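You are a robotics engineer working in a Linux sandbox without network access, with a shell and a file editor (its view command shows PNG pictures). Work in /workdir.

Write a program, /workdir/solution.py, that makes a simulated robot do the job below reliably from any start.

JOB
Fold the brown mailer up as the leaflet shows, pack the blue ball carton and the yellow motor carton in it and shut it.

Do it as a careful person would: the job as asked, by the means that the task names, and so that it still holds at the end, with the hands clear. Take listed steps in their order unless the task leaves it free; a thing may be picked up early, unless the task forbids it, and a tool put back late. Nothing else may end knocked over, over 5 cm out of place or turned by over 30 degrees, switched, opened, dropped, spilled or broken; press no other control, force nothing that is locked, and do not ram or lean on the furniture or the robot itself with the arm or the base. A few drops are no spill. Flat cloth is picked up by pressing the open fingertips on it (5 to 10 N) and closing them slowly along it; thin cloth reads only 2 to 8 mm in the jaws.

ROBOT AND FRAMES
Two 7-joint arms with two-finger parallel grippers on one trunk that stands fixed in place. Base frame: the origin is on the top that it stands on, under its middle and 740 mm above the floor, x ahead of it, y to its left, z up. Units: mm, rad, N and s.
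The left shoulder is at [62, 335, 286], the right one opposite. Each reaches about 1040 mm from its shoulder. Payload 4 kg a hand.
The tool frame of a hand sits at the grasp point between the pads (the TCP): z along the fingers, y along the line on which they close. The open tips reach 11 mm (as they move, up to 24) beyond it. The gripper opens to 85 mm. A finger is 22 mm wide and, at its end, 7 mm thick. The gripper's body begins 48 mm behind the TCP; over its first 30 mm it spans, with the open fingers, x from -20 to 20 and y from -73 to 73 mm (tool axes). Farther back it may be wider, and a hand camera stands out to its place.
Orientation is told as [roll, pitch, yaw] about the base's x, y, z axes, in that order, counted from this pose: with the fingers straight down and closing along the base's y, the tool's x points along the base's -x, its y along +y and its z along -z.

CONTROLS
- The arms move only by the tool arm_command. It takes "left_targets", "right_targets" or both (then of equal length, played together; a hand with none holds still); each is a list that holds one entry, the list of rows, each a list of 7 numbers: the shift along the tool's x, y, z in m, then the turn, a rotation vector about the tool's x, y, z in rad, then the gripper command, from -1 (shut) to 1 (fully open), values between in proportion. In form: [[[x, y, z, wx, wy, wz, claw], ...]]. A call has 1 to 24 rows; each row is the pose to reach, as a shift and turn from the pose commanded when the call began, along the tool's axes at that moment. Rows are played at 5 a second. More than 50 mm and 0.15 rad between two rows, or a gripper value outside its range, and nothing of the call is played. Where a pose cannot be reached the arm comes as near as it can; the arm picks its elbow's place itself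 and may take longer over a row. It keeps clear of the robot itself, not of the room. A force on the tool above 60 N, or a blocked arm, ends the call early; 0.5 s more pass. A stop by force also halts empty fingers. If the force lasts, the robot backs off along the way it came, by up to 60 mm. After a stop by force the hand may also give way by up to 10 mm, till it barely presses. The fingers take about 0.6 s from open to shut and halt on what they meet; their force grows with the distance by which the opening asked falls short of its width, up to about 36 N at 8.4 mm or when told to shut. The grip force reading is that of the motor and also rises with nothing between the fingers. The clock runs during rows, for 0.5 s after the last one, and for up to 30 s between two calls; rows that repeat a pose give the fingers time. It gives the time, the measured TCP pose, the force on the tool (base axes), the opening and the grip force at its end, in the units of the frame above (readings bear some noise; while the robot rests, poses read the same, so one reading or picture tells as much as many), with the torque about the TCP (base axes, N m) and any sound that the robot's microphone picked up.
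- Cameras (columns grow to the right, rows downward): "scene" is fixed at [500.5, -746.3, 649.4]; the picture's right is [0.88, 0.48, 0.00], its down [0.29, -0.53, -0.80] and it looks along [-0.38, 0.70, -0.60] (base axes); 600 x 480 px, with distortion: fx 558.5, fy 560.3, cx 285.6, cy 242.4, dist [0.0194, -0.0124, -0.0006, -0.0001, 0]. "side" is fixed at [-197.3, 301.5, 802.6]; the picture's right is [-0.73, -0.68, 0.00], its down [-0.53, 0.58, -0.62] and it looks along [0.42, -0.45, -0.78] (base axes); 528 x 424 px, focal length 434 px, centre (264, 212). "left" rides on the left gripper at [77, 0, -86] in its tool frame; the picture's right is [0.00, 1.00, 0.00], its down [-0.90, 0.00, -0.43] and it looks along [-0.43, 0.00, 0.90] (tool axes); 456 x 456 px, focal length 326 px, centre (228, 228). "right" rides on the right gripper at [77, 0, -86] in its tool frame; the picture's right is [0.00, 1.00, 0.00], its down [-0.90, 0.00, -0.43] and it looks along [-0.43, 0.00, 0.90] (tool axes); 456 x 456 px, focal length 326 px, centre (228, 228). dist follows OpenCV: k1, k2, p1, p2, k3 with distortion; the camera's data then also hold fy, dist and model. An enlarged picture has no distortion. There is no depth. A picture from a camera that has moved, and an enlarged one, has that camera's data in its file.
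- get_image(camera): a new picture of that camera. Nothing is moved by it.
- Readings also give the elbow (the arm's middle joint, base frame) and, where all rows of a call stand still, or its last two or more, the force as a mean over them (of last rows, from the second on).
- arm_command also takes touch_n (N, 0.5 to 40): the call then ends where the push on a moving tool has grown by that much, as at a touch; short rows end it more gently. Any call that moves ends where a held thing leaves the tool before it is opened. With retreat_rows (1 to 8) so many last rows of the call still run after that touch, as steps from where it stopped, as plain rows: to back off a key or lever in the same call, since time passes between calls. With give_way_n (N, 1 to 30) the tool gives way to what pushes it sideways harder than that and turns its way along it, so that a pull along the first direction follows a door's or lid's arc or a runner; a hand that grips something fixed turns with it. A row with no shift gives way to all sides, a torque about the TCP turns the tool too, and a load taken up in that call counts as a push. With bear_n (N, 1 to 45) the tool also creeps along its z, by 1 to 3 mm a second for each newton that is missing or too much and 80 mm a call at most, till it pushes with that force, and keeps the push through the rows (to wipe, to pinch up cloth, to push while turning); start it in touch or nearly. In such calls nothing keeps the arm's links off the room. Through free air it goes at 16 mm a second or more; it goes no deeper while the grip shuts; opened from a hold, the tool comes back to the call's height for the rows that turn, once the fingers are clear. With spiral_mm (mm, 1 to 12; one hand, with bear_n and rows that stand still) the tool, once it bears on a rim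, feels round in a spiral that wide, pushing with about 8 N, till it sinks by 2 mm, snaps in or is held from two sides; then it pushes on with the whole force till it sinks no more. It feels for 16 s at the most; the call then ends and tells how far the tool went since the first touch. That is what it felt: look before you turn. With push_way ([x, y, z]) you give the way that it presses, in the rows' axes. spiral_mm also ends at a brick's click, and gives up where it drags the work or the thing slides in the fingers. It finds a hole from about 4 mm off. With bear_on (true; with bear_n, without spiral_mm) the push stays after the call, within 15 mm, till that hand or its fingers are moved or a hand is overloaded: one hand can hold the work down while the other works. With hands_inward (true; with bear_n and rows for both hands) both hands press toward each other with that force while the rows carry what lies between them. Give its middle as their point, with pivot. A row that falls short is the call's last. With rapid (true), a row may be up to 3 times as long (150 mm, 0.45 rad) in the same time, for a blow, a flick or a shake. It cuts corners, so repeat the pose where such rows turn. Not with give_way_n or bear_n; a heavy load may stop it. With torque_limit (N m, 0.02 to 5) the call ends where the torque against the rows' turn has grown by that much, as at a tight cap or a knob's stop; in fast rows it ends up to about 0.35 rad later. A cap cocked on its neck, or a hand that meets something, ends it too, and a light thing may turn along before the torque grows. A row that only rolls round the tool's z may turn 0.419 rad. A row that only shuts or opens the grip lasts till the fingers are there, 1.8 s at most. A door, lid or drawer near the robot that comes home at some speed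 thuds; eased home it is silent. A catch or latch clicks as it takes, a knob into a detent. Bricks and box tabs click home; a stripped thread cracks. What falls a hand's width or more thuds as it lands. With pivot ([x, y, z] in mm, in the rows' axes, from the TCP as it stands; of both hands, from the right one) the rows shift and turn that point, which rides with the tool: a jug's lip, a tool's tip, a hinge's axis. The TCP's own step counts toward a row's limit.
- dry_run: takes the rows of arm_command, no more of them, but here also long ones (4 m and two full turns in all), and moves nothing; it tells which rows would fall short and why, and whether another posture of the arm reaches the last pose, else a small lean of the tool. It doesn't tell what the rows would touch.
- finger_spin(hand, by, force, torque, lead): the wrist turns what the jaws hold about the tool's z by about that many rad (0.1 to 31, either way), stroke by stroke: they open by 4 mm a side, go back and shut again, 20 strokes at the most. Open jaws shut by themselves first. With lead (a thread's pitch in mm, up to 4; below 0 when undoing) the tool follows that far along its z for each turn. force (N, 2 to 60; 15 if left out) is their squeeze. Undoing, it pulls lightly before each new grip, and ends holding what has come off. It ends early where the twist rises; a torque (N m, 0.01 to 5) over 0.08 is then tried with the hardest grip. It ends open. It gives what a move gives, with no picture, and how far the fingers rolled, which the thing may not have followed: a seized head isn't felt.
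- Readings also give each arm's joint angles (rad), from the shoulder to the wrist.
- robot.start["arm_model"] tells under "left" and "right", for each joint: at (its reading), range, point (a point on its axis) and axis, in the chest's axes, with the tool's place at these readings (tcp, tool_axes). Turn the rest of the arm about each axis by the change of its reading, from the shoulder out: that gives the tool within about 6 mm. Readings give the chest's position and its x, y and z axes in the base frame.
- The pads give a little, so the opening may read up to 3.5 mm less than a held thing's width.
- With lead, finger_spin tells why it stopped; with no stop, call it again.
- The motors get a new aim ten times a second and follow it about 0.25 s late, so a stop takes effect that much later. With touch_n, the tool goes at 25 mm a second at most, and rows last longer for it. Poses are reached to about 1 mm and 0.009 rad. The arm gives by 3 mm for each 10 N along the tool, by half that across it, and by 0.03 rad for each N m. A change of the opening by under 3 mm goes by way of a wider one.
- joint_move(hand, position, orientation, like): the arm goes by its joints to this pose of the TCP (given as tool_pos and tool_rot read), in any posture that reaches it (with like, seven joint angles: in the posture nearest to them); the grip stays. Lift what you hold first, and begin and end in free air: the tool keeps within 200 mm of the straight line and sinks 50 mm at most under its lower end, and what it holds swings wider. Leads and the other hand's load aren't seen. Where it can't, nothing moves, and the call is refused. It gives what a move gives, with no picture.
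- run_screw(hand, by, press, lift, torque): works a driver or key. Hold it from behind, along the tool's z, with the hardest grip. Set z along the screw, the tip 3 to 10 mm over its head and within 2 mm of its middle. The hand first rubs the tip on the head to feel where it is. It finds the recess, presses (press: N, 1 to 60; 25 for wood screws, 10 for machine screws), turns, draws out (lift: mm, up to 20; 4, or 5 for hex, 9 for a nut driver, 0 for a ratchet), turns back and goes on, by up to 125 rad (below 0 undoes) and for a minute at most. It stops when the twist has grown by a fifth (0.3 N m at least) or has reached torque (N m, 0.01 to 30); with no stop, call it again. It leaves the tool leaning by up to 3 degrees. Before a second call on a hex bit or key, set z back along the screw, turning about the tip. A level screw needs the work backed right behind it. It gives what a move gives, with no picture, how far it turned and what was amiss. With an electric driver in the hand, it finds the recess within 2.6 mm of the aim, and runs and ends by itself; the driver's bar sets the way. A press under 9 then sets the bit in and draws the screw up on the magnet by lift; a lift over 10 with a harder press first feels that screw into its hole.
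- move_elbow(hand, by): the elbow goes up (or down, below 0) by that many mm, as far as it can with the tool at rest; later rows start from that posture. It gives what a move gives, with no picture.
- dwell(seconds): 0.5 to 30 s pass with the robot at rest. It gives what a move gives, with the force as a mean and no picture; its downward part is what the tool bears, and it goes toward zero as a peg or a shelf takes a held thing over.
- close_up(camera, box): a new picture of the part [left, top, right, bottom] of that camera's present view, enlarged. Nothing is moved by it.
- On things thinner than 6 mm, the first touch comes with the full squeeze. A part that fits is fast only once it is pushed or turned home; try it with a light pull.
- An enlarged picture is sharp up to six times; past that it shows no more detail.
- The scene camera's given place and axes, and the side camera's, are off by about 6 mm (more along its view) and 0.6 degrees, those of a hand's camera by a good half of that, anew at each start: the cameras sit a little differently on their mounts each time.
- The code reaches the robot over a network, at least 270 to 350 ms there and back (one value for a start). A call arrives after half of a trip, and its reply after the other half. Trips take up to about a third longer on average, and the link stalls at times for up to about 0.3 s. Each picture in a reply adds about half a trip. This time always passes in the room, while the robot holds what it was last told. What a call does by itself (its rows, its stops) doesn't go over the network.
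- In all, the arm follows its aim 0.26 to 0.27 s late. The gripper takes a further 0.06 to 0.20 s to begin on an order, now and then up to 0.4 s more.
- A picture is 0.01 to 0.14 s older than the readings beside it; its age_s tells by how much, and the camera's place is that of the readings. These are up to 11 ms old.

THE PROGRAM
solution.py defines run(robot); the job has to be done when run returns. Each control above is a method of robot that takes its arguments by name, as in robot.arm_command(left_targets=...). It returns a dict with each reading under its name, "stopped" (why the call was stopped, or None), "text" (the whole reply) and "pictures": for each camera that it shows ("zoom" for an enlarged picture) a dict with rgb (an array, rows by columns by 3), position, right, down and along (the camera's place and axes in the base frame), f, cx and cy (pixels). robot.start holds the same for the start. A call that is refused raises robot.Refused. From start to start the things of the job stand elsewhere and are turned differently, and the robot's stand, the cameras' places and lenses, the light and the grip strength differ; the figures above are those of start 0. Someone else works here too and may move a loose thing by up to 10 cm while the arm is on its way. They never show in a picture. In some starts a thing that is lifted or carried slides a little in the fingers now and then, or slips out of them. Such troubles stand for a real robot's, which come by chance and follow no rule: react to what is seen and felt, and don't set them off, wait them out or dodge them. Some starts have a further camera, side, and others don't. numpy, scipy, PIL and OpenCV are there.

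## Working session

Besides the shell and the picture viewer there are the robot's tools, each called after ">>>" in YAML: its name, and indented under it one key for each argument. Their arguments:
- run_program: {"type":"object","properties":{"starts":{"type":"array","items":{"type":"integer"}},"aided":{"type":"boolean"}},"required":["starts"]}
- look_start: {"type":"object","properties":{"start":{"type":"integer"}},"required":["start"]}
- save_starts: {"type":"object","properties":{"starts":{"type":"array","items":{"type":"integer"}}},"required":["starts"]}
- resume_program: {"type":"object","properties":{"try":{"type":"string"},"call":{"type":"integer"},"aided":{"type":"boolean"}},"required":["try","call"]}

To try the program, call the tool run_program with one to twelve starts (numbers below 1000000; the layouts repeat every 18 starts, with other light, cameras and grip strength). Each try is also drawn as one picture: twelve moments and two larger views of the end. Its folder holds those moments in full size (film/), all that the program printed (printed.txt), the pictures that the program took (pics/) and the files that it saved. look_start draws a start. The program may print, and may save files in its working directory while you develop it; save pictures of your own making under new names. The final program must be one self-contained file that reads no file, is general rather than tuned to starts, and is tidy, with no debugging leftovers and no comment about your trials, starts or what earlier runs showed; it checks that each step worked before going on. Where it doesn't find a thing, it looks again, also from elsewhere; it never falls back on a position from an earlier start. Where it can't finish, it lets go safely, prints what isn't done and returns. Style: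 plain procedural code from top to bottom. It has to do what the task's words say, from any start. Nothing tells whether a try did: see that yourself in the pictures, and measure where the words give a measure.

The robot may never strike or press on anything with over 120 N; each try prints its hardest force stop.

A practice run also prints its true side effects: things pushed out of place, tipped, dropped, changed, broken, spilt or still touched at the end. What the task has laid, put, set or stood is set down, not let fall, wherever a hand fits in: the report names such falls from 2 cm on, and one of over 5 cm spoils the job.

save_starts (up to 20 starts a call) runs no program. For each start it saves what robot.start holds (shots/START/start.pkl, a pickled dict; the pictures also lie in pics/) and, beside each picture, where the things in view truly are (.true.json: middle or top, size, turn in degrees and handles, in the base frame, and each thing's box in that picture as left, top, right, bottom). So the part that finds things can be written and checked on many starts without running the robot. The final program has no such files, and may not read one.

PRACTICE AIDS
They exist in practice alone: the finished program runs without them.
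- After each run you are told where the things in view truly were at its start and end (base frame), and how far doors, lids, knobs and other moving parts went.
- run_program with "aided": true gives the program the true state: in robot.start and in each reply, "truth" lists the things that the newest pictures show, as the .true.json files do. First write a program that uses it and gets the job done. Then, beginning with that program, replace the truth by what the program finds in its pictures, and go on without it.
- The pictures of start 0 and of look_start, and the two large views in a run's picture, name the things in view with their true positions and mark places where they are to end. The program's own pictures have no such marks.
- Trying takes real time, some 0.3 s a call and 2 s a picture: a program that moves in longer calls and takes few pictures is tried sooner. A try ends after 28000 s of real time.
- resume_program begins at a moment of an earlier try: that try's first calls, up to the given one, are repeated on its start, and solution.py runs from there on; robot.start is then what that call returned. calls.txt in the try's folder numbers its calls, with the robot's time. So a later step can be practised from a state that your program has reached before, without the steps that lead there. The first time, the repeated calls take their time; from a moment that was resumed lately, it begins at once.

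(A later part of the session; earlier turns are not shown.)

```bash
cd /workdir; cat > solution.py <<'E'
import numpy as np, json, cv2
def run(robot):
    print(json.dumps(robot.start.get('truth')))
    for b in ([0,90,300,300],[20,130,130,230],[90,100,200,200],[150,70,260,170],[40,190,150,290],[110,150,220,250],[170,120,280,220]):
        r=robot.close_up(camera='scene',box=b)
        print(r['text'])
E
python3 - <<'E'
import json,glob
for s in range(18):
    T={}
    for f in glob.glob(f'/workdir/shots/{s}/pics/*.true.json'):
        for t in json.load(open(f))['things']: T[t['name']]=t
    for n in ('order tray','mailer leaflet'):
        if n in T: print(s,T[n])
    for n in ('brown mailer lid','brown mailer tuck flap'):
        if n in T: print(s,T[n])
E
```

```text
1 {'name': 'order tray', 'centre': [232.0, 315.0, 5.0], 'size': [130.0, 170.0, 10.0], 'yaw': 114.0, 'tilt': 0, 'foot_top_z': [0.0, 10.0], 'box': [71, 0, 120, 18]}
2 {'name': 'order tray', 'centre': [111.0, 603.0, 5.0], 'size': [130.0, 170.0, 10.0], 'yaw': 140.0, 'tilt': 0, 'foot_top_z': [0.0, 10.0], 'box': [68, 97, 254, 271]}
3 {'name': 'order tray', 'centre': [261.0, 212.0, 5.0], 'size': [130.0, 170.0, 10.0], 'yaw': -29.0, 'tilt': 0, 'foot_top_z': [0.0, 10.0]}
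4 {'name': 'order tray', 'centre': [437.0, 264.0, 5.0], 'size': [130.0, 170.0, 10.0], 'yaw': -117.0, 'tilt': 0, 'foot_top_z': [0.0, 10.0], 'box': [134, 7, 305, 207]}
5 {'name': 'order tray', 'centre': [150.0, 577.0, 5.0], 'size': [130.0, 170.0, 10.0], 'yaw': 122.0, 'tilt': 0, 'foot_top_z': [0.0, 10.0], 'box': [43, 139, 224, 308]}
6 {'name': 'order tray', 'centre': [487.0, 144.0, 5.0], 'size': [130.0, 170.0, 10.0], 'yaw': -52.0, 'tilt': 0, 'foot_top_z': [0.0, 10.0], 'box': [184, 89, 356, 266]}
7 {'name': 'order tray', 'centre': [152.0, 583.0, 5.0], 'size': [130.0, 170.0, 10.0], 'yaw': 151.0, 'tilt': 0, 'foot_top_z': [0.0, 10.0], 'box': [77, 140, 237, 280]}
7 {'name': 'brown mailer lid', 'centre': [99.0, 183.0, 2.0], 'moves': 'turns', 'axis': [-0.11, 0.99, 0.0], 'pivot': [151.0, 188.0, 2.0], 'now': -0.0, 'shut_open': [90.0, 0.0]}
9 {'name': 'order tray', 'centre': [121.0, 576.0, 5.0], 'size': [130.0, 170.0, 10.0], 'yaw': -142.0, 'tilt': 0, 'foot_top_z': [0.0, 10.0], 'box': [60, 109, 232, 269]}
10 {'name': 'order tray', 'centre': [158.0, 565.0, 5.0], 'size': [130.0, 170.0, 10.0], 'yaw': 118.0, 'tilt': 0, 'foot_top_z': [0.0, 10.0], 'box': [70, 134, 215, 276]}
11 {'name': 'order tray', 'centre': [170.0, -595.0, 5.0], 'size': [130.0, 170.0, 10.0], 'yaw': -103.0, 'tilt': 0, 'foot_top_z': [0.0, 10.0]}
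11 {'name': 'mailer leaflet', 'centre': [422.0, -35.0, 133.0], 'size': [420.0, 193.0, 265.0], 'yaw': -74.0, 'tilt': 0, 'foot_top_z': [0.0, 265.0], 'box': [0, 0, 456, 214]}
11 {'name': 'brown mailer tuck flap', 'centre': [285.0, -170.0, 2.0], 'handles': [[304.0, -171.0, 2.0]], 'moves': 'turns', 'axis': [-0.05, -1.0, 0.0], 'pivot': [258.0, -169.0, 2.0], 'now': -0.0, 'shut_open': [90.0, 0.0]}
12 {'name': 'order tray', 'centre': [258.0, 138.0, 5.0], 'size': [130.0, 170.0, 10.0], 'yaw': -123.0, 'tilt': 0, 'foot_top_z': [0.0, 10.0]}
13 {'name': 'order tray', 'centre': [398.0, 157.0, 5.0], 'size': [130.0, 170.0, 10.0], 'yaw': 126.0, 'tilt': 0, 'foot_top_z': [0.0, 10.0], 'box': [182, 0, 370, 200]}
15 {'name': 'order tray', 'centre': [256.0, -490.0, 5.0], 'size': [130.0, 170.0, 10.0], 'yaw': 10.0, 'tilt': 0, 'foot_top_z': [0.0, 10.0]}
15 {'name': 'mailer leaflet', 'centre': [454.0, -235.0, 133.0], 'size': [420.0, 193.0, 265.0], 'yaw': -92.0, 'tilt': 0, 'foot_top_z': [0.0, 265.0], 'box': [0, 47, 359, 416]}
15 {'name': 'brown mailer lid', 'centre': [215.0, -164.0, 2.0], 'moves': 'turns', 'axis': [-0.03, -1.0, 0.0], 'pivot': [163.0, -162.0, 2.0], 'now': -0.0, 'shut_open': [90.0, 0.0]}
15 {'name': 'brown mailer tuck flap', 'centre': [294.0, -167.0, 2.0], 'handles': [[313.0, -167.0, 2.0]], 'moves': 'turns', 'axis': [-0.03, -1.0, 0.0], 'pivot': [267.0, -166.0, 2.0], 'now': -0.0, 'shut_open': [90.0, 0.0], 'box': [68, 0, 217, 9]}
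16 {'name': 'order tray', 'centre': [262.0, 262.0, 5.0], 'size': [130.0, 170.0, 10.0], 'yaw': -73.0, 'tilt': 0, 'foot_top_z': [0.0, 10.0], 'box': [145, 0, 293, 47]}
17 {'name': 'order tray', 'centre': [195.0, 237.0, 5.0], 'size': [130.0, 170.0, 10.0], 'yaw': -6.0, 'tilt': 0, 'foot_top_z': [0.0, 10.0]}
```

>>> run_program:
  starts: [15]
  aided: true

```text
start 15: the program ran to its end; ended at 3 s after 7 calls; force stops 0; side effects: none; picture: runs/002_start15/film.png
truly, at the start (base frame, mm): brown mailer middle [48.0, -158.0, 2.0], turned -92.0 degrees; blue ball carton middle [262.0, -527.0, 13.0], turned 5.0 degrees; brown mailer inside top [52.0, -158.0, 3.0], turned -92.0 degrees; yellow motor carton middle [249.0, -452.0, 14.0], turned 14.0 degrees; mailer leaflet middle [454.0, -235.0, 133.0], turned -92.0 degrees; order tray middle [256.0, -490.0, 5.0], turned 10.0 degrees; brown mailer tuck flap middle [294.0, -167.0, 2.0], turned to -0.0 degrees (shut 90.0, open 0.0); brown mailer left lid wing middle [219.0, -60.0, 2.0], turned to 0.0 degrees (shut 90.0, open 0.0); brown mailer lid middle [215.0, -164.0, 2.0], turned to -0.0 degrees (shut 90.0, open 0.0); brown mailer right lid wing middle [212.0, -268.0, 2.0], turned to 0.0 degrees (shut 90.0, open 0.0); brown mailer left back ear middle [135.0, -47.0, 2.0], turned to 0.0 degrees (shut 90.0, open 0.0); brown mailer back wall middle [132.0, -161.0, 2.0], turned to -0.0 degrees (shut 90.0, open 0.0)
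truly, at the end (base frame, mm): brown mailer middle [48.0, -158.0, 2.0], turned -92.0 degrees; blue ball carton middle [262.0, -527.0, 13.0], turned 5.0 degrees; brown mailer inside top [52.0, -158.0, 3.0], turned -92.0 degrees; yellow motor carton middle [249.0, -452.0, 14.0], turned 14.0 degrees; mailer leaflet middle [454.0, -235.0, 133.0], turned -92.0 degrees; order tray middle [256.0, -490.0, 5.0], turned 10.0 degrees; brown mailer tuck flap middle [294.0, -167.0, 2.0], turned to -0.0 degrees (shut 90.0, open 0.0); brown mailer left lid wing middle [219.0, -60.0, 2.0], turned to 0.0 degrees (shut 90.0, open 0.0); brown mailer lid middle [215.0, -164.0, 2.0], turned to -0.0 degrees (shut 90.0, open 0.0); brown mailer right lid wing middle [212.0, -268.0, 2.0], turned to 0.0 degrees (shut 90.0, open 0.0); brown mailer left back ear middle [135.0, -47.0, 2.0], turned to 0.0 degrees (shut 90.0, open 0.0); brown mailer back wall middle [132.0, -161.0, 2.0], turned to -0.0 degrees (shut 90.0, open 0.0)
truly, parts that move: brown mailer tuck flap turns from 90 (shut) to 0 (open) degrees: -0 at the start, -0 to -0 on the way, -0 at the end; brown mailer left lid wing turns from 90 (shut) to 0 (open) degrees: 0 at the start, 0 to 0 on the way, 0 at the end; brown mailer lid turns from 90 (shut) to 0 (open) degrees: -0 at the start, -0 to -0 on the way, -0 at the end; brown mailer right lid wing turns from 90 (shut) to 0 (open) degrees: 0 at the start, 0 to 0 on the way, 0 at the end; brown mailer left back ear turns from 90 (shut) to 0 (open) degrees: 0 at the start, 0 to 0 on the way, 0 at the end; brown mailer back wall turns from 90 (shut) to 0 (open) degrees: -0 at the start, -0 to -0 on the way, -0 at the end
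[{"name": "brown mailer", "centre": [48.0, -158.0, 2.0], "size": [186.0, 108.0, 3.0], "yaw": -92.0, "tilt": 0, "foot_top_z": [0.0, 3.0]}, {"name": "blue ball carton", "centre": [262.0, -527.0, 13.0], "size": [72.0, 44.0, 17.0], "yaw": 5.0, "tilt": 0, "foot_top_z": [4.0, 21.0]}, {"name": "brown mailer inside", "top": [52.0, -158.0, 3.0], "size": [142.0, 81.0], "yaw": -92.0}, {"name": "yellow motor carton", "centre": [249.0, -452.0, 14.0], "size": [62.0, 36.0, 20.0], "yaw": 14.0, "tilt": 0, "foot_top_z": [4.0, 24.0]}, {"name": "mailer leaflet", "centre": [454.0, -235.0, 133.0], "size": [420.0, 193.0, 265.0], "yaw": -92.0, "tilt": 0, "foot_top_z": [0.0, 265.0]}, {"name": "order tray", "centre": [256.0, -490.0, 5.0], "size": [130.0, 170.0, 10.0], "yaw": 10.0, "tilt": 0, "foot_top_z": [0.0, 10.0]}, {"name": "brown mailer tuck flap", "centre": [294.0, -167.0, 2.0], "handles": [[313.0, -167.0, 2.0]], "moves": "turns", "axis": [-0.03, -1.0, 0.0], "pivot": [267.0, -166.0, 2.0], "now": -0.0, "shut_open": [90.0, 0.0]}, {"name": "brown mailer left lid wing", "centre": [219.0, -60.0, 2.0], "handles": [[231.0, -38.0, 2.0]], "moves": "turns", "axis": [1.0, -0.03, 0.0], "pivot": [216.0, -82.0, 2.0], "now": 0.0, "shut_open": [90.0, 0.0]}, {"name": "brown mailer lid", "centre": [215.0, -164.0, 2.0], "moves": "turns", "axis": [-0.03, -1.0, 0.0], "pivot": [163.0, -162.0, 2.0], "now": -0.0, "shut_open": [90.0, 0.0]}, {"name": "brown mailer right lid wing", "centre": [212.0, -268.0, 2.0], "handles": [[222.0, -290.0, 2.0]], "moves": "turns", "axis": [-1.0, 0.03, 0.0], "pivot": [211.0, -246.0, 2.0], "now": 0.0, "shut_open": [90.0, 0.0]}, {"name": "brown mailer left back ear", "centre": [135.0, -47.0, 2.0], "handles": [[132.0, -29.0, 2.0]], "moves": "turns", "axis": [1.0, -0.03, 0.0], "pivot": [136.0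, -71.0, 2.0], "now": 0.0, "shut_open": [90.0, 0.0]}, {"name": "brown mailer back wall", "centre": [132.0, -161.0, 2.0], "moves": "turns", "axis": [-0.03, -1.0, 0.0], "pivot": [102.0, -160.0, 2.0], "now": -0.0, "shut_open": [90.0, 0.0]}]
2.01 times; it has an f, cx and cy of its own
4.81 times; it has an f, cx and cy of its own
4.81 times; it has an f, cx and cy of its own
4.81 times; it has an f, cx and cy of its own
4.81 times; it has an f, cx and cy of its own
4.81 times; it has an f, cx and cy of its own
4.81 times; it has an f, cx and cy of its own
```

```bash
cd /workdir; ls -R runs/002_start15; cat runs/002_start15/calls.txt; python3 -c "
import cv2,glob,numpy as np
fs=sorted(glob.glob('runs/002_start15/pics/*zoom*.png'))
ims=[cv2.resize(cv2.imread(f),(600,560)) for f in fs[1:7]]
cv2.imwrite('/tmp/a.png',np.vstack([np.hstack(ims[:3]),np.hstack(ims[3:])]))
"
```

```text
runs/002_start15:
calls.txt
film
film.png
pics
printed.txt
solution.py

runs/002_start15/film:
00_0s.png
01_0s.png
02_0s.png
03_0s.png
04_0s.png
05_0s.png
06_3s.png
07_3s.png
08_3s.png
09_3s.png
10_3s.png
11_3s.png

runs/002_start15/pics:
000_left.json
000_left.png
000_right.json
000_right.png
000_scene.json
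000_scene.png
000_side.json
000_side.png
001_zoom.json
001_zoom.png
002_zoom.json
002_zoom.png
003_zoom.json
003_zoom.png
004_zoom.json
004_zoom.png
005_zoom.json
005_zoom.png
006_zoom.json
006_zoom.png
007_zoom.json
007_zoom.png
1 0.2 s close_up
2 0.7 s close_up
3 1.1 s close_up
4 1.6 s close_up
5 2.0 s close_up
6 2.5 s close_up
7 3.0 s close_up
```

View /tmp/a.png

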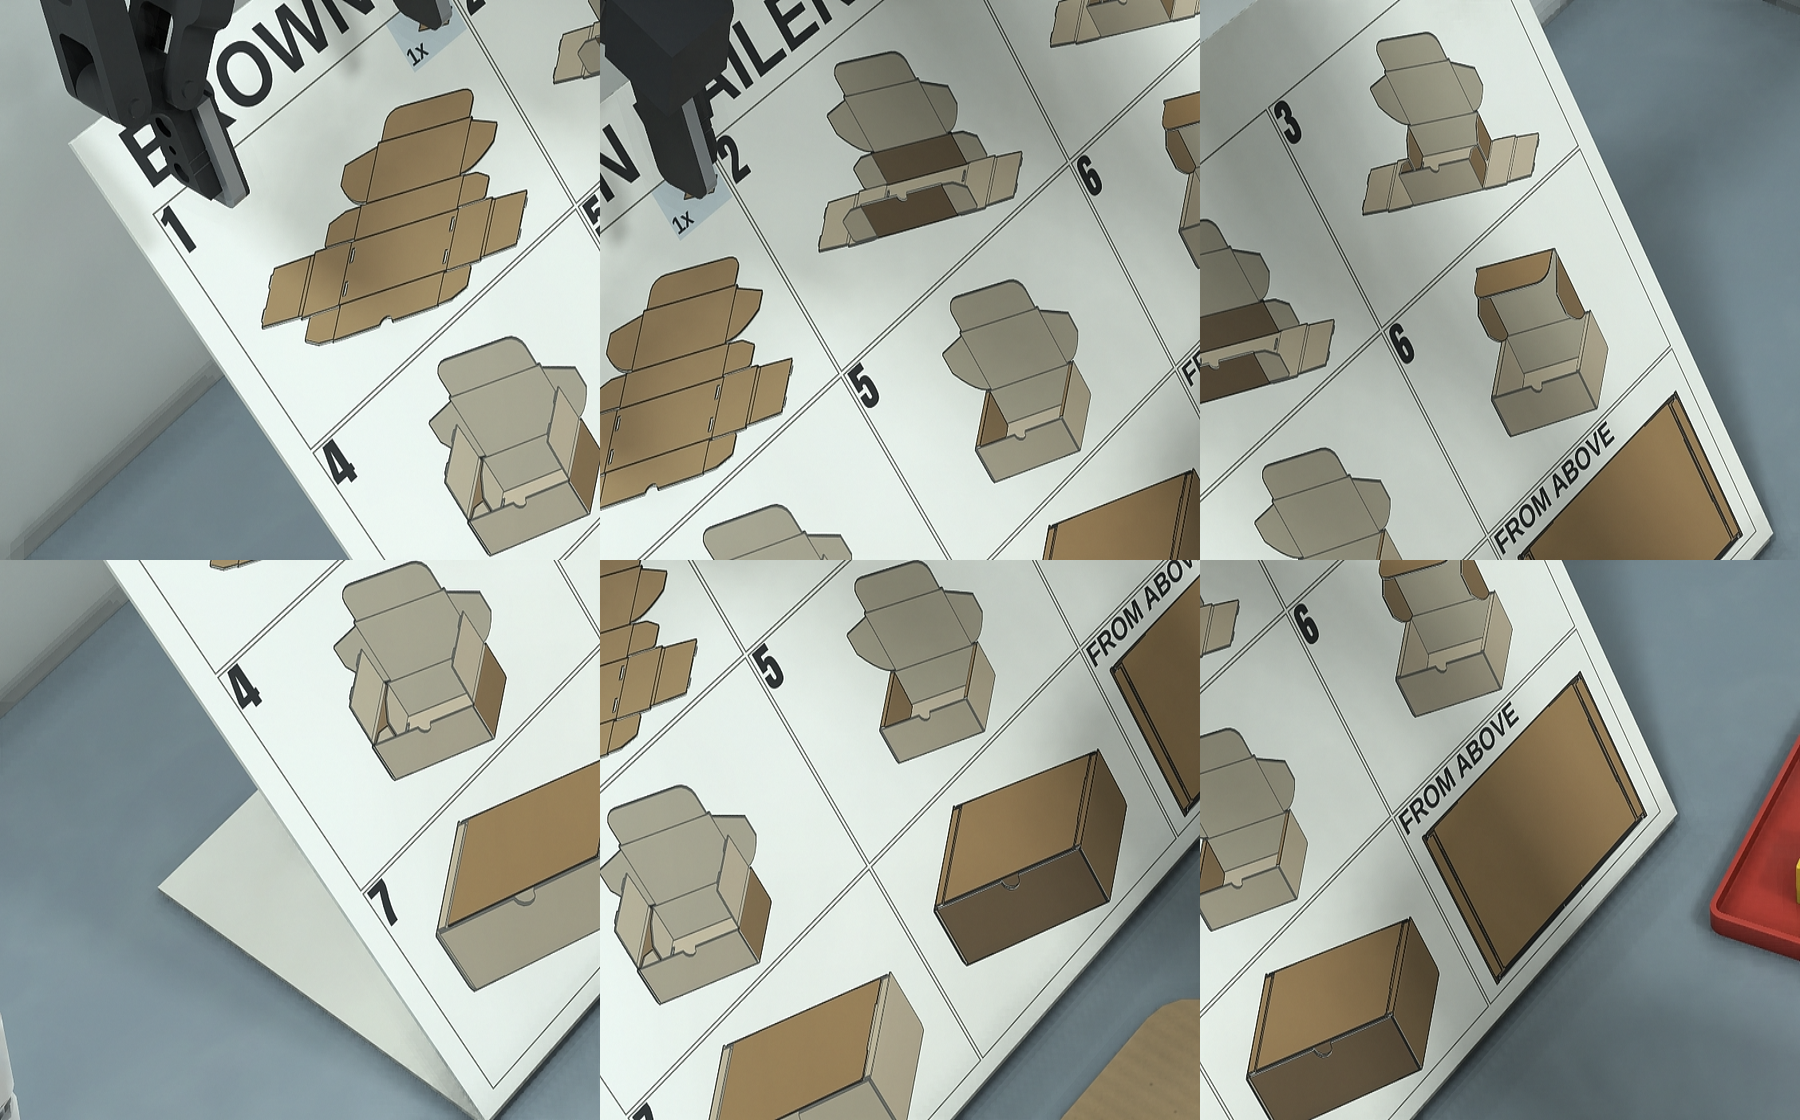

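```bash
cd /workdir; python3 -c "import mujoco" ; python3 -c "import matplotlib; print(matplotlib.__version__)"; python3 -c "import numba"; which gcc g++ cc; mkdir -p dev; cat > dev/util.py <<'E'
import pickle, json, glob, numpy as np, cv2
def project(p, P):
    d=np.asarray(P,float)-p['position']
    z=d@np.asarray(p['along']); x=d@np.asarray(p['right'])/z; y=d@np.asarray(p['down'])/z
    if 'dist' in p:
        k1,k2,p1,p2,k3=p['dist']; r2=np.minimum(x*x+y*y,1.5); g=1+k1*r2+k2*r2*r2+k3*r2**3
        x,y=x*g+2*p1*x*y+p2*(r2+2*x*x), y*g+p1*(r2+2*y*y)+2*p2*x*y
    u=p['f']*x+p['cx']; v=p.get('fy',p['f'])*y+p['cy']
    u=np.where(z>1,u,-1e4)
    return u,v
def ortho(p,x0,x1,y0,y1,res,z=0):
    X,Y=np.meshgrid(np.arange(x1,x0,-res),np.arange(y1,y0,-res),indexing='ij')
    u,v=project(p,np.dstack([X,Y,np.full(X.shape,z)]))
    return cv2.remap(p['rgb'],u.astype('f4')-.5,v.astype('f4')-.5,cv2.INTER_LINEAR)
def load(s): return pickle.load(open(f'/workdir/shots/{s}/start.pkl','rb'))
def truth(s):
    T={}
    for f in glob.glob(f'/workdir/shots/{s}/pics/*.true.json'):
        for t in json.load(open(f))['things']: T[t['name']]=t
    return T
def loadpic(f):
    p=json.load(open(f[:-4]+'.json')); p={k:(np.array(v) if isinstance(v,list) else v) for k,v in p.items()}
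    p['rgb']=cv2.imread(f)[:,:,::-1].copy(); return p
E
cd dev; python3 - <<'E'
from util import *
ims=[]
for s in range(18):
    d=load(s)
    a=ortho(d['pictures']['side'],-350,750,-750,750,2.5)
    b=ortho(d['pictures']['scene'],-350,750,-750,750,2.5)
    first,second=(a,b) if d['pictures']['side']['position'][2]>d['pictures']['scene']['position'][2] else (b,a)
    im=np.where(first.sum(2,keepdims=True)>0,first,second).copy()
    f=lambda x,y:(int((750-y)/2.5),int((750-x)/2.5))
    for x,y in((0,0),(60,330),(60,-330)): cv2.circle(im,f(x,y),18,(0,255,0),1)
    for x in range(-200,701,100): cv2.circle(im,f(x,0),2,(255,0,255),-1)
    cv2.putText(im,str(s),(10,30),0,1,(255,0,0),2)
    ims.append(im)
for k in range(2):
    m=np.vstack([np.hstack(ims[k*9+j*3:k*9+j*3+3]) for j in range(3)])
    cv2.imwrite(f'/tmp/m{k}.png',m[:,:,::-1])
E
```

```text
Traceback (most recent call last):
  File "<string>", line 1, in <module>
    import matplotlib; print(matplotlib.__version__)
    ^^^^^^^^^^^^^^^^^
ModuleNotFoundError: No module named 'matplotlib'
Traceback (most recent call last):
  File "<string>", line 1, in <module>
    import numba
ModuleNotFoundError: No module named 'numba'
which: no gcc in (/usr/local/sbin:/usr/local/bin:/usr/sbin:/usr/bin:/sbin:/bin)
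which: no g++ in (/usr/local/sbin:/usr/local/bin:/usr/sbin:/usr/bin:/sbin:/bin)
which: no cc in (/usr/local/sbin:/usr/local/bin:/usr/sbin:/usr/bin:/sbin:/bin)
```

View /tmp/m0.png

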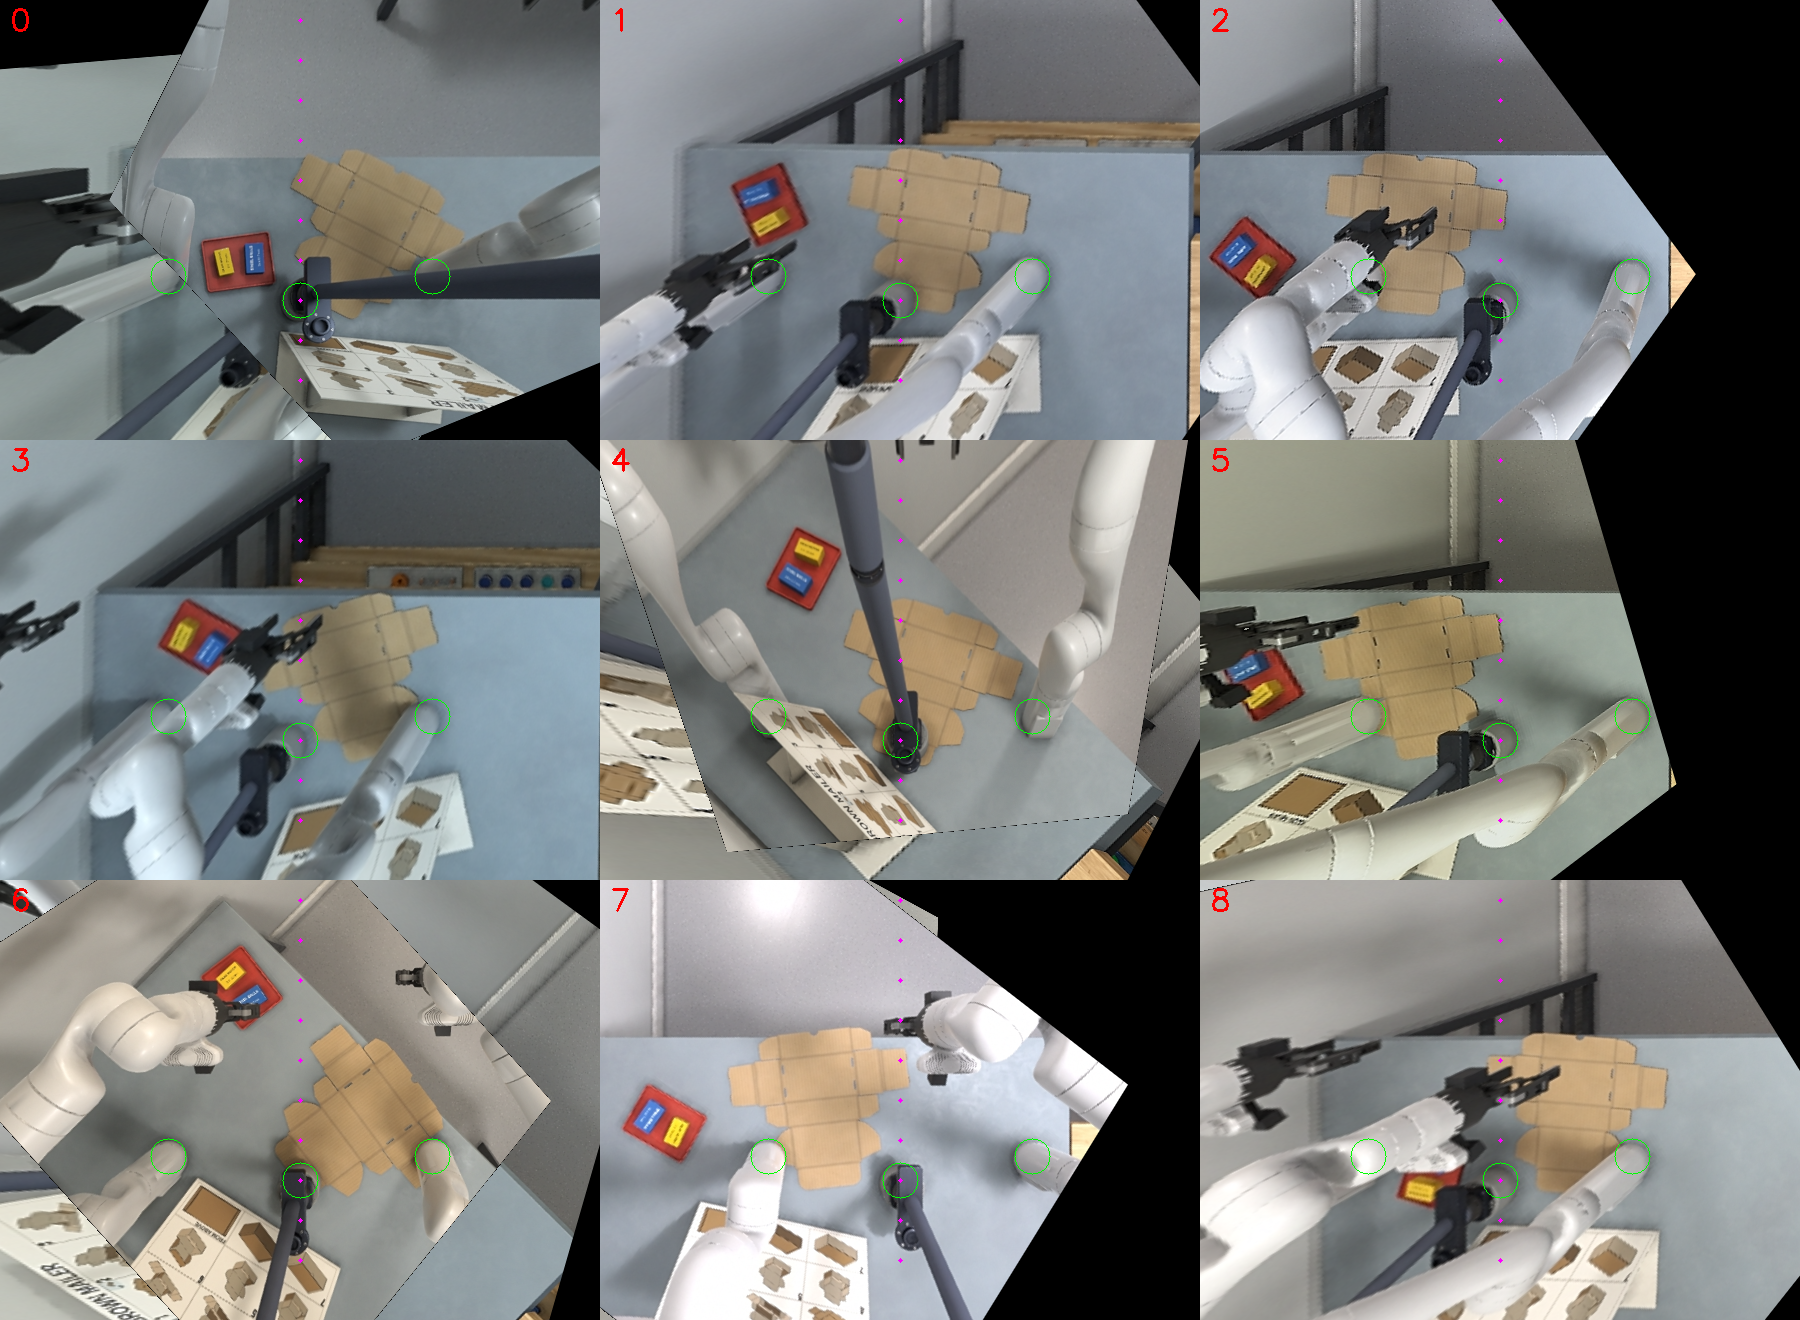

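View /tmp/m1.png

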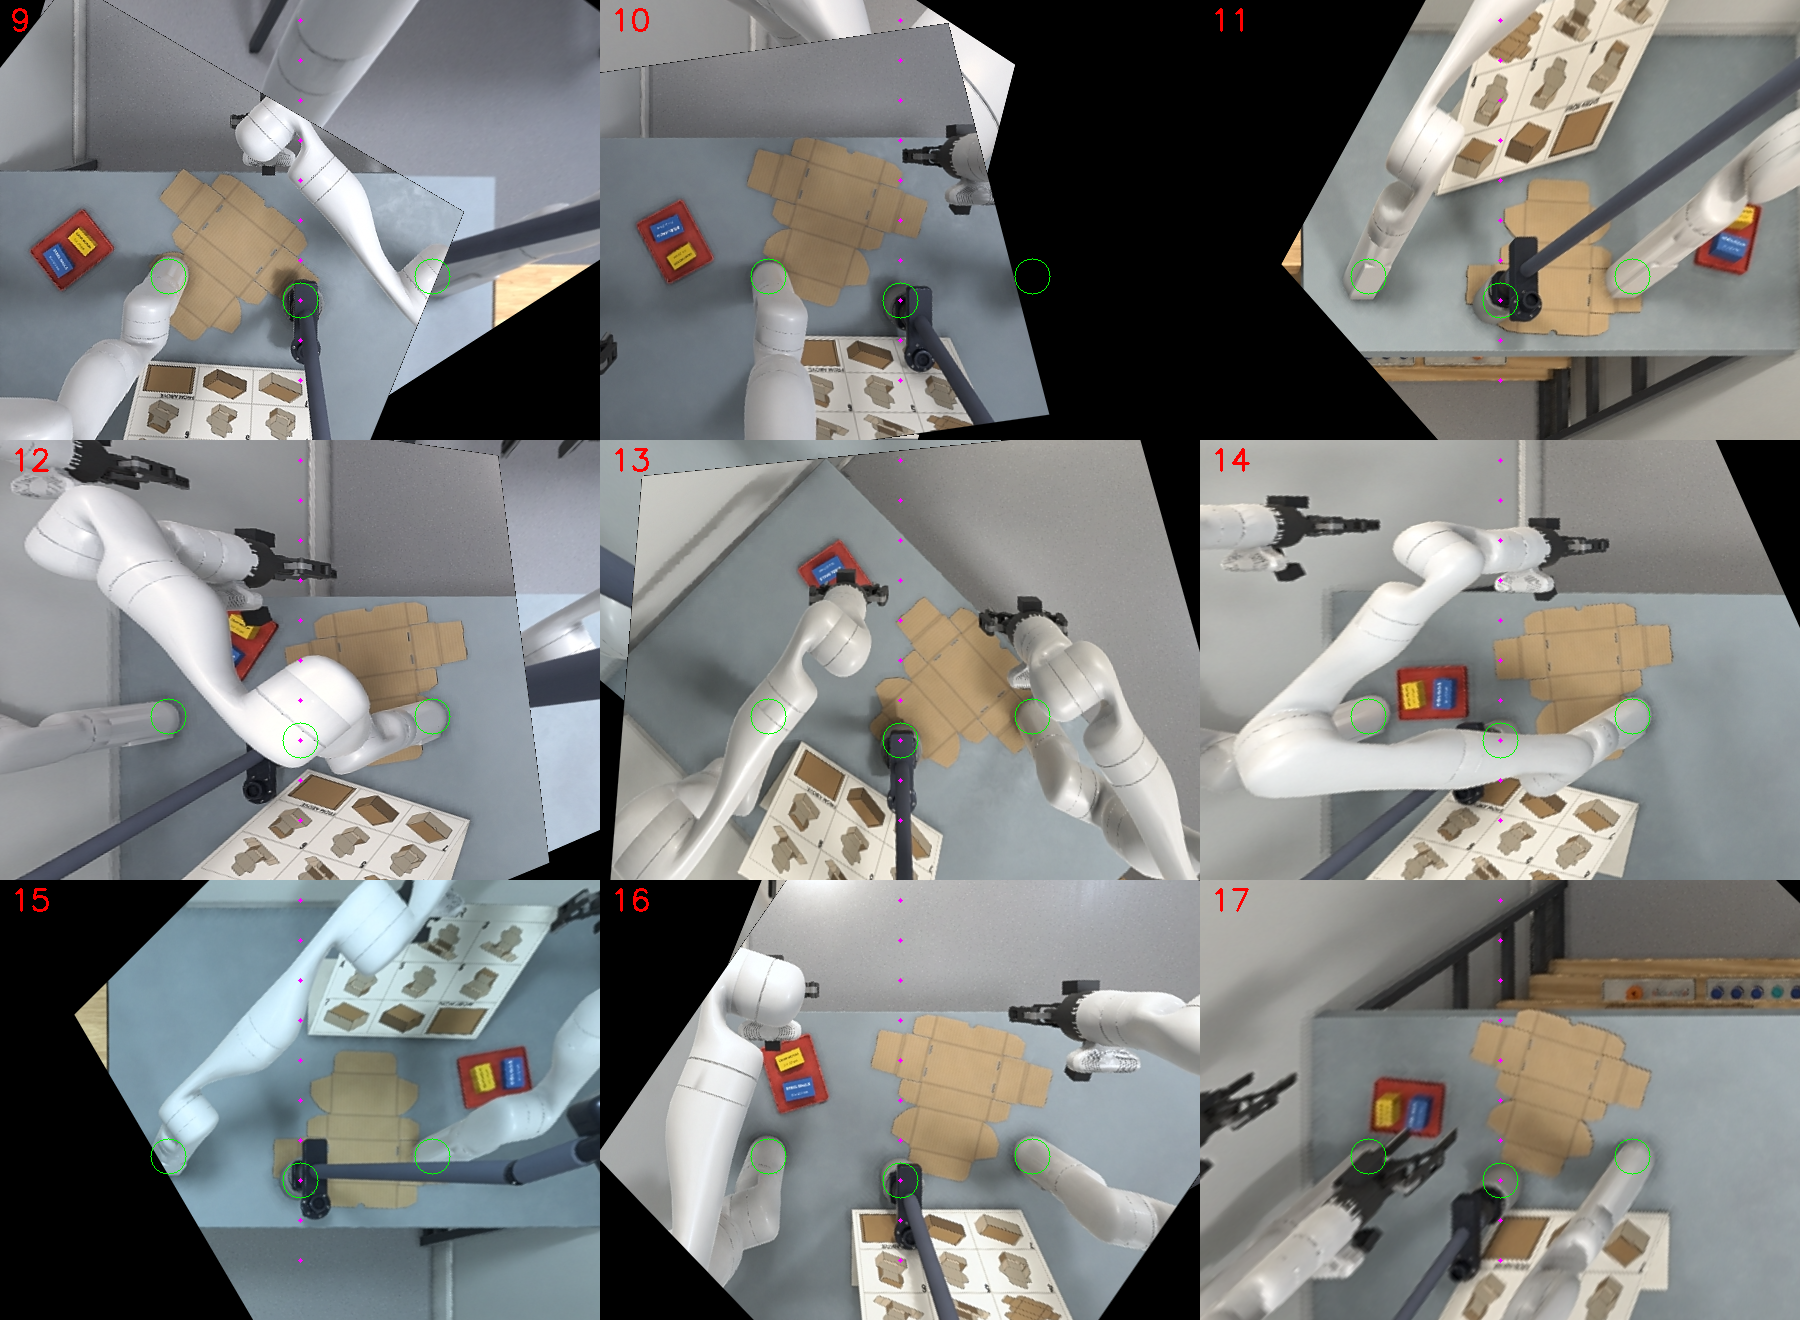

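```bash
cd /workdir; cat > dev/lib.py <<'E'
import numpy as np, cv2, json
from scipy.spatial.transform import Rotation as Rot
R0=np.diag([-1.,1.,-1.])
A=lambda *a: np.array(a,float)
D=np.radians
def unit(v): return np.asarray(v,float)/np.linalg.norm(v)
def rot(axis,deg): return Rot.from_rotvec(unit(axis)*D(deg)).as_matrix()
def frame(z,x):
    z=unit(z); x=unit(np.asarray(x,float)-z*np.dot(x,z)); return np.column_stack([x,np.cross(z,x),z])
def rpy(R): return Rot.from_matrix(R@R0.T).as_euler('xyz')
class S: pass
S.cmd={}; S.grip={}; S.r=None; S.robot=None; S.T={}; S.verbose=True
def meas(h,r=None):
    r=r or S.r
    return np.array(r[h+'_tool_pos']), Rot.from_euler('xyz',r[h+'_tool_rot']).as_matrix()@R0
def force(h): return np.array(S.r[h+'_contact_force'])
def note(r):
    if 'left_tool_pos' in r or 'right_tool_pos' in r: S.r={**(S.r or {}),**r}
    for t in r.get('truth') or []: S.T[t['name'].replace('brown mailer ','')]=t
    return r
def init(robot):
    S.robot=robot; note(robot.start)
    for h in ('left','right'):
        S.cmd[h]=meas(h); S.grip[h]=85. if S.r[h+'_grip_width']>80 else (0. if S.r[h+'_grip_width']<4 else S.r[h+'_grip_width'])
def claw(w): return float(np.clip(w/42.5-1,-1,1))
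def dense(h,way,step,ang):
    p,R=S.cmd[h]; g=S.grip[h]; out=[]
    for w in way:
        q,Q=w[0],w[1]; k=w[2] if len(w)>2 and w[2] is not None else g
        rv=Rot.from_matrix(R.T@Q).as_rotvec()
        n=max(1,int(np.ceil(max(np.linalg.norm(q-p)/step,np.linalg.norm(rv)/ang)-1e-6)))
        for i in range(1,n+1): out.append((p+(q-p)*i/n,R@Rot.from_rotvec(rv*i/n).as_matrix(),g+(k-g)*i/n))
        p,R,g=q,Q,k
    return out
def move(step=40,ang=.13,tag='',**kw):
    ways={h:dense(h,kw.pop(h),step,ang) for h in ('left','right') if h in kw}
    n=max(len(w) for w in ways.values())
    for w in ways.values(): w+= [w[-1]]*(n-len(w))
    for i in range(0,n,24):
        args={}
        for h,w in ways.items():
            p,R=S.cmd[h]
            args[h+'_targets']=[[[*map(float,R.T@(q-p)/1000),*map(float,Rot.from_matrix(R.T@Q).as_rotvec()),claw(g)] for q,Q,g in w[i:i+24]]]
        r=note(S.robot.arm_command(**args,**kw))
        for h,w in ways.items():
            q,Q,g=w[i:i+24][-1]; S.cmd[h]=(q,Q); S.grip[h]=g
            m=meas(h); e=m[0]-q; er=np.linalg.norm(Rot.from_matrix(Q.T@m[1]).as_rotvec())
            if S.verbose: print(f'[{tag}] t={r["time_s"]} {h} pos {m[0].round(1)} err {e.round(1)} {er:.3f} F {force(h)} w {S.r[h+"_grip_width"]} stop {r["stopped"]}')
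            if r['stopped'] or 'bear_n' in kw or np.linalg.norm(e)>12 or er>.12: S.cmd[h]=m
        extra=[l for l in r['text'].split('\n') if not l.startswith(('left_','right_','time_s','chest'))]
        if extra and S.verbose: print('    ',extra)
        if r['stopped']: break
    return r
def jmove(h,p,R,like=None):
    kw={} if like is None else dict(like=list(map(float,like)))
    r=note(S.robot.joint_move(hand=h,position=list(map(float,p)),orientation=list(map(float,rpy(R))),**kw))
    S.cmd[h]=meas(h); 
    if S.verbose: print('jmove',h,S.cmd[h][0],S.r[h+'_joint angles'],r['stopped'])
    return r
def grip(h,w): return move(**{h:[(*S.cmd[h],w)]},tag='grip')
def pic(c): 
    r=note(S.robot.get_image(camera=c)); return r['pictures'][c]
def angles(tag=''):
    print(tag,'ANG',{n:t['now'] for n,t in S.T.items() if 'now' in t and abs(t['now'])>=1}, S.T['brown mailer']['centre'],S.T['brown mailer']['yaw'],S.T['brown mailer']['tilt'])
def mframe():
    t=S.T['brown mailer']; return A(*t['centre'][:2],0), rot([0,0,1],t['yaw'])
E
cat > dev/mk.sh <<'E'
#!/bin/sh
cat /workdir/dev/lib.py "$1" > /workdir/solution.py
E
chmod +x dev/mk.sh
cat > dev/e1.py <<'E'
def run(robot):
    init(robot)
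    c,M=mframe()
    # camera straight down over the blank
    Rc=rot([0,1,0],25.5)@R0
    def campose(x,y,z): return A(x,y,z)-Rc@A(77,0,-86)
    r=move(right=[(campose(190,-104,380),Rc)],tag='look')
    print(r['text']); print(r.keys(), list(r['pictures']))
    p=pic('right')
    for b in ([0,0,228,228],[228,0,456,228],[0,170,228,398],[228,170,456,398]): robot.close_up(camera='right',box=b)
    print(json.dumps(S.T))
    move(right=[(A(330,-250,200),R0,0)],left=[(A(300,150,100),R0,0)],tag='a')
    move(left=[(A(300,170,35),R0,0)],tag='a')
    r=move(left=[(A(300,170,15),R0,0)],touch_n=2,step=2,tag='table')
    print(r['text'])
    r=move(left=[(S.cmd['left'][0]+A(0,0,10),R0,0)],tag='up')
    move(left=[(A(300,150,100),R0,0),(A(250,-100,100),R0),(A(250,-100,35),R0)],tag='a')
    r=move(left=[(A(250,-100,15),R0,0)],touch_n=2,step=2,tag='card')
    r=move(left=[(S.cmd['left'][0]+A(0,0,0),R0,0)]*2,bear_n=10,bear_on=True,tag='bear')
    print(r['text'])
    pic('side'); pic('scene')
E
dev/mk.sh dev/e1.py
```

```text
(no output)
```

>>> run_program:
  starts: [1]
  aided: true

```text
start 1: the program crashed; ended at 17 s after 14 calls; force stops 0; side effects: none; picture: runs/003_start1/film.png
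truly, at the start (base frame, mm): brown mailer middle [246.0, -104.0, 2.0], turned 81.0 degrees; blue ball carton middle [267.0, 330.0, 13.0], turned 109.0 degrees; brown mailer inside top [242.0, -104.0, 3.0], turned 81.0 degrees; yellow motor carton middle [197.0, 299.0, 14.0], turned 119.0 degrees; brown mailer right front ear middle [345.0, -5.0, 2.0], turned to -0.0 degrees (shut 90.0, open 0.0); brown mailer front wall middle [329.0, -117.0, 2.0], turned to -0.0 degrees (shut 90.0, open 0.0); brown mailer right outer wall middle [265.0, 18.0, 2.0], turned to 0.0 degrees (shut 90.0, open 0.0); brown mailer right wall top middle [270.0, 52.0, 2.0], turned to -0.0 degrees (shut 90.0, open 0.0); brown mailer right inner wall middle [275.0, 85.0, 2.0], turned to -0.0 degrees (shut 90.0, open 0.0); brown mailer left front ear middle [311.0, -229.0, 2.0], turned to -0.0 degrees (shut 90.0, open 0.0); brown mailer right back ear middle [181.0, 21.0, 2.0], turned to 0.0 degrees (shut 90.0, open 0.0); brown mailer back wall middle [162.0, -91.0, 2.0], turned to -0.0 degrees (shut 90.0, open 0.0); brown mailer left outer wall middle [227.0, -227.0, 2.0], turned to 0.0 degrees (shut 90.0, open 0.0); order tray middle [232.0, 315.0, 5.0], turned 114.0 degrees; brown mailer left wall top middle [222.0, -260.0, 2.0], turned to -0.0 degrees (shut 90.0, open 0.0); brown mailer left back ear middle [146.0, -204.0, 2.0], turned to 0.0 degrees (shut 90.0, open 0.0)
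truly, at the end (base frame, mm): brown mailer middle [246.0, -104.0, 2.0], turned 81.0 degrees; blue ball carton middle [267.0, 330.0, 13.0], turned 109.0 degrees; brown mailer inside top [242.0, -104.0, 3.0], turned 81.0 degrees; yellow motor carton middle [197.0, 299.0, 14.0], turned 119.0 degrees; brown mailer right outer wall middle [265.0, 18.0, 2.0], turned to 0.0 degrees (shut 90.0, open 0.0); brown mailer right wall top middle [270.0, 52.0, 2.0], turned to -0.0 degrees (shut 90.0, open 0.0); brown mailer right front ear middle [345.0, -5.0, 2.0], turned to -0.0 degrees (shut 90.0, open 0.0); brown mailer right inner wall middle [275.0, 85.0, 2.0], turned to -0.0 degrees (shut 90.0, open 0.0); brown mailer right back ear middle [181.0, 21.0, 2.0], turned to 0.0 degrees (shut 90.0, open 0.0); brown mailer front wall middle [329.0, -117.0, 2.0], turned to -0.0 degrees (shut 90.0, open 0.0); brown mailer back wall middle [162.0, -91.0, 2.0], turned to -0.0 degrees (shut 90.0, open 0.0); brown mailer left front ear middle [311.0, -229.0, 2.0], turned to -0.0 degrees (shut 90.0, open 0.0); brown mailer right lid wing middle [96.0, 25.0, 2.0], turned to 0.0 degrees (shut 90.0, open 0.0); brown mailer left outer wall middle [227.0, -227.0, 2.0], turned to 0.0 degrees (shut 90.0, open 0.0); brown mailer left wall top middle [222.0, -260.0, 2.0], turned to -0.0 degrees (shut 90.0, open 0.0); brown mailer lid middle [80.0, -79.0, 2.0], turned to -0.0 degrees (shut 90.0, open 0.0)
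truly, parts that move: brown mailer right front ear turns from 90 (shut) to 0 (open) degrees: -0 at the start, -0 to -0 on the way, -0 at the end; brown mailer front wall turns from 90 (shut) to 0 (open) degrees: -0 at the start, -0 to -0 on the way, -0 at the end; brown mailer right outer wall turns from 90 (shut) to 0 (open) degrees: 0 at the start, 0 to 0 on the way, 0 at the end; brown mailer right wall top turns from 90 (shut) to 0 (open) degrees: -0 at the start, -0 to -0 on the way, -0 at the end; brown mailer right inner wall turns from 90 (shut) to 0 (open) degrees: -0 at the start, -0 to -0 on the way, -0 at the end; brown mailer left front ear turns from 90 (shut) to 0 (open) degrees: -0 at the start, -0 to -0 on the way, -0 at the end; brown mailer right back ear turns from 90 (shut) to 0 (open) degrees: 0 at the start, 0 to 0 on the way, 0 at the end; brown mailer back wall turns from 90 (shut) to 0 (open) degrees: -0 at the start, -0 to -0 on the way, -0 at the end
, 58.2, 595.0]
right_tool_pos: [329.9, -251.5, 200.2]
right_tool_rot: [0.0, 0.002, 0.0]
right_contact_force: [0.5, 0.3, -0.4]
right_ft_torque: [0.0, 0.03, -0.02]
right_grip_width: 0.0
right_grasp_force: 22.2
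right_joint angles: [0.218, 0.087, -0.065, 2.155, 0.005, 0.902, 2.855]
right_elbow: [97.1, -324.8, 706.1]
left joints allow a turn about the tool's z of: [6.283, -0.698]
chest position: [0.1, -0.1, 285.8]
chest axes: [[1.0, 0.0, 0.0], [0.0, 1.0, 0.0], [0.0, 0.0, 1.0]]
stopped in row 7 (left hand): the force on the tool changed by as much as was asked; the commanded pose now lies on the row's line, as far along as the tool got
[up] t=11.6 left pos [298.6 169.6  33.7] err [-1.1 -0.7 -0.3] 0.005 F [0.9 0.  0.4] w 0.1 stop None
     ["left joints allow a turn about the tool's z of: [6.283, -0.698]"]
[a] t=14.0 left pos [271.7   4.1  99.1] err [ 21.7 104.1  64.1] 0.006 F [ 0.   0.8 -0.3] w 0.1 stop None
     ["left hand out of reach, approached as far as the arm can: row 7 (row 7: the arm would meet the robot's body; short by 32.0 mm and 0.0 rad)", "left joints allow a turn about the tool's z of: [6.283, 0.0]"]
[card] t=15.4 left pos [271.8   1.9  97.7] err [ 7.8 34.5 28.3] 0.002 F [ 0.2  0.8 -0.1] w 0.1 stop None
     ["left hand out of reach, approached as far as the arm can: row 3 (row 3: the arm would meet the robot's body; short by 4.0 mm and 0.0 rad)", "left joints allow a turn about the tool's z of: [6.283, 0.0]"]
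[card] t=16.4 left pos [271.8   1.8  97.7] err [15.4 71.2 58. ] 0.003 F [-0.4  0.1 -0.4] w 0.1 stop None
     ["left hand out of reach, approached as far as the arm can: row 1 (row 1: the arm would meet the robot's body; short by 47.0 mm and 0.0 rad)", "left joints allow a turn about the tool's z of: [6.283, 0.0]"]
Traceback (most recent call last):
  File "solution.py", line 84, in run
    r=move(left=[(A(250,-100,15),R0,0)],touch_n=2,step=2,tag='card')
  File "solution.py", line 44, in move
    r=note(S.robot.arm_command(**args,**kw))
           ~~~~~~~~~~~~~~~~~~~^^^^^^^^^^^^^
Refused: row 1 steps farther than a row can; nothing moved
```

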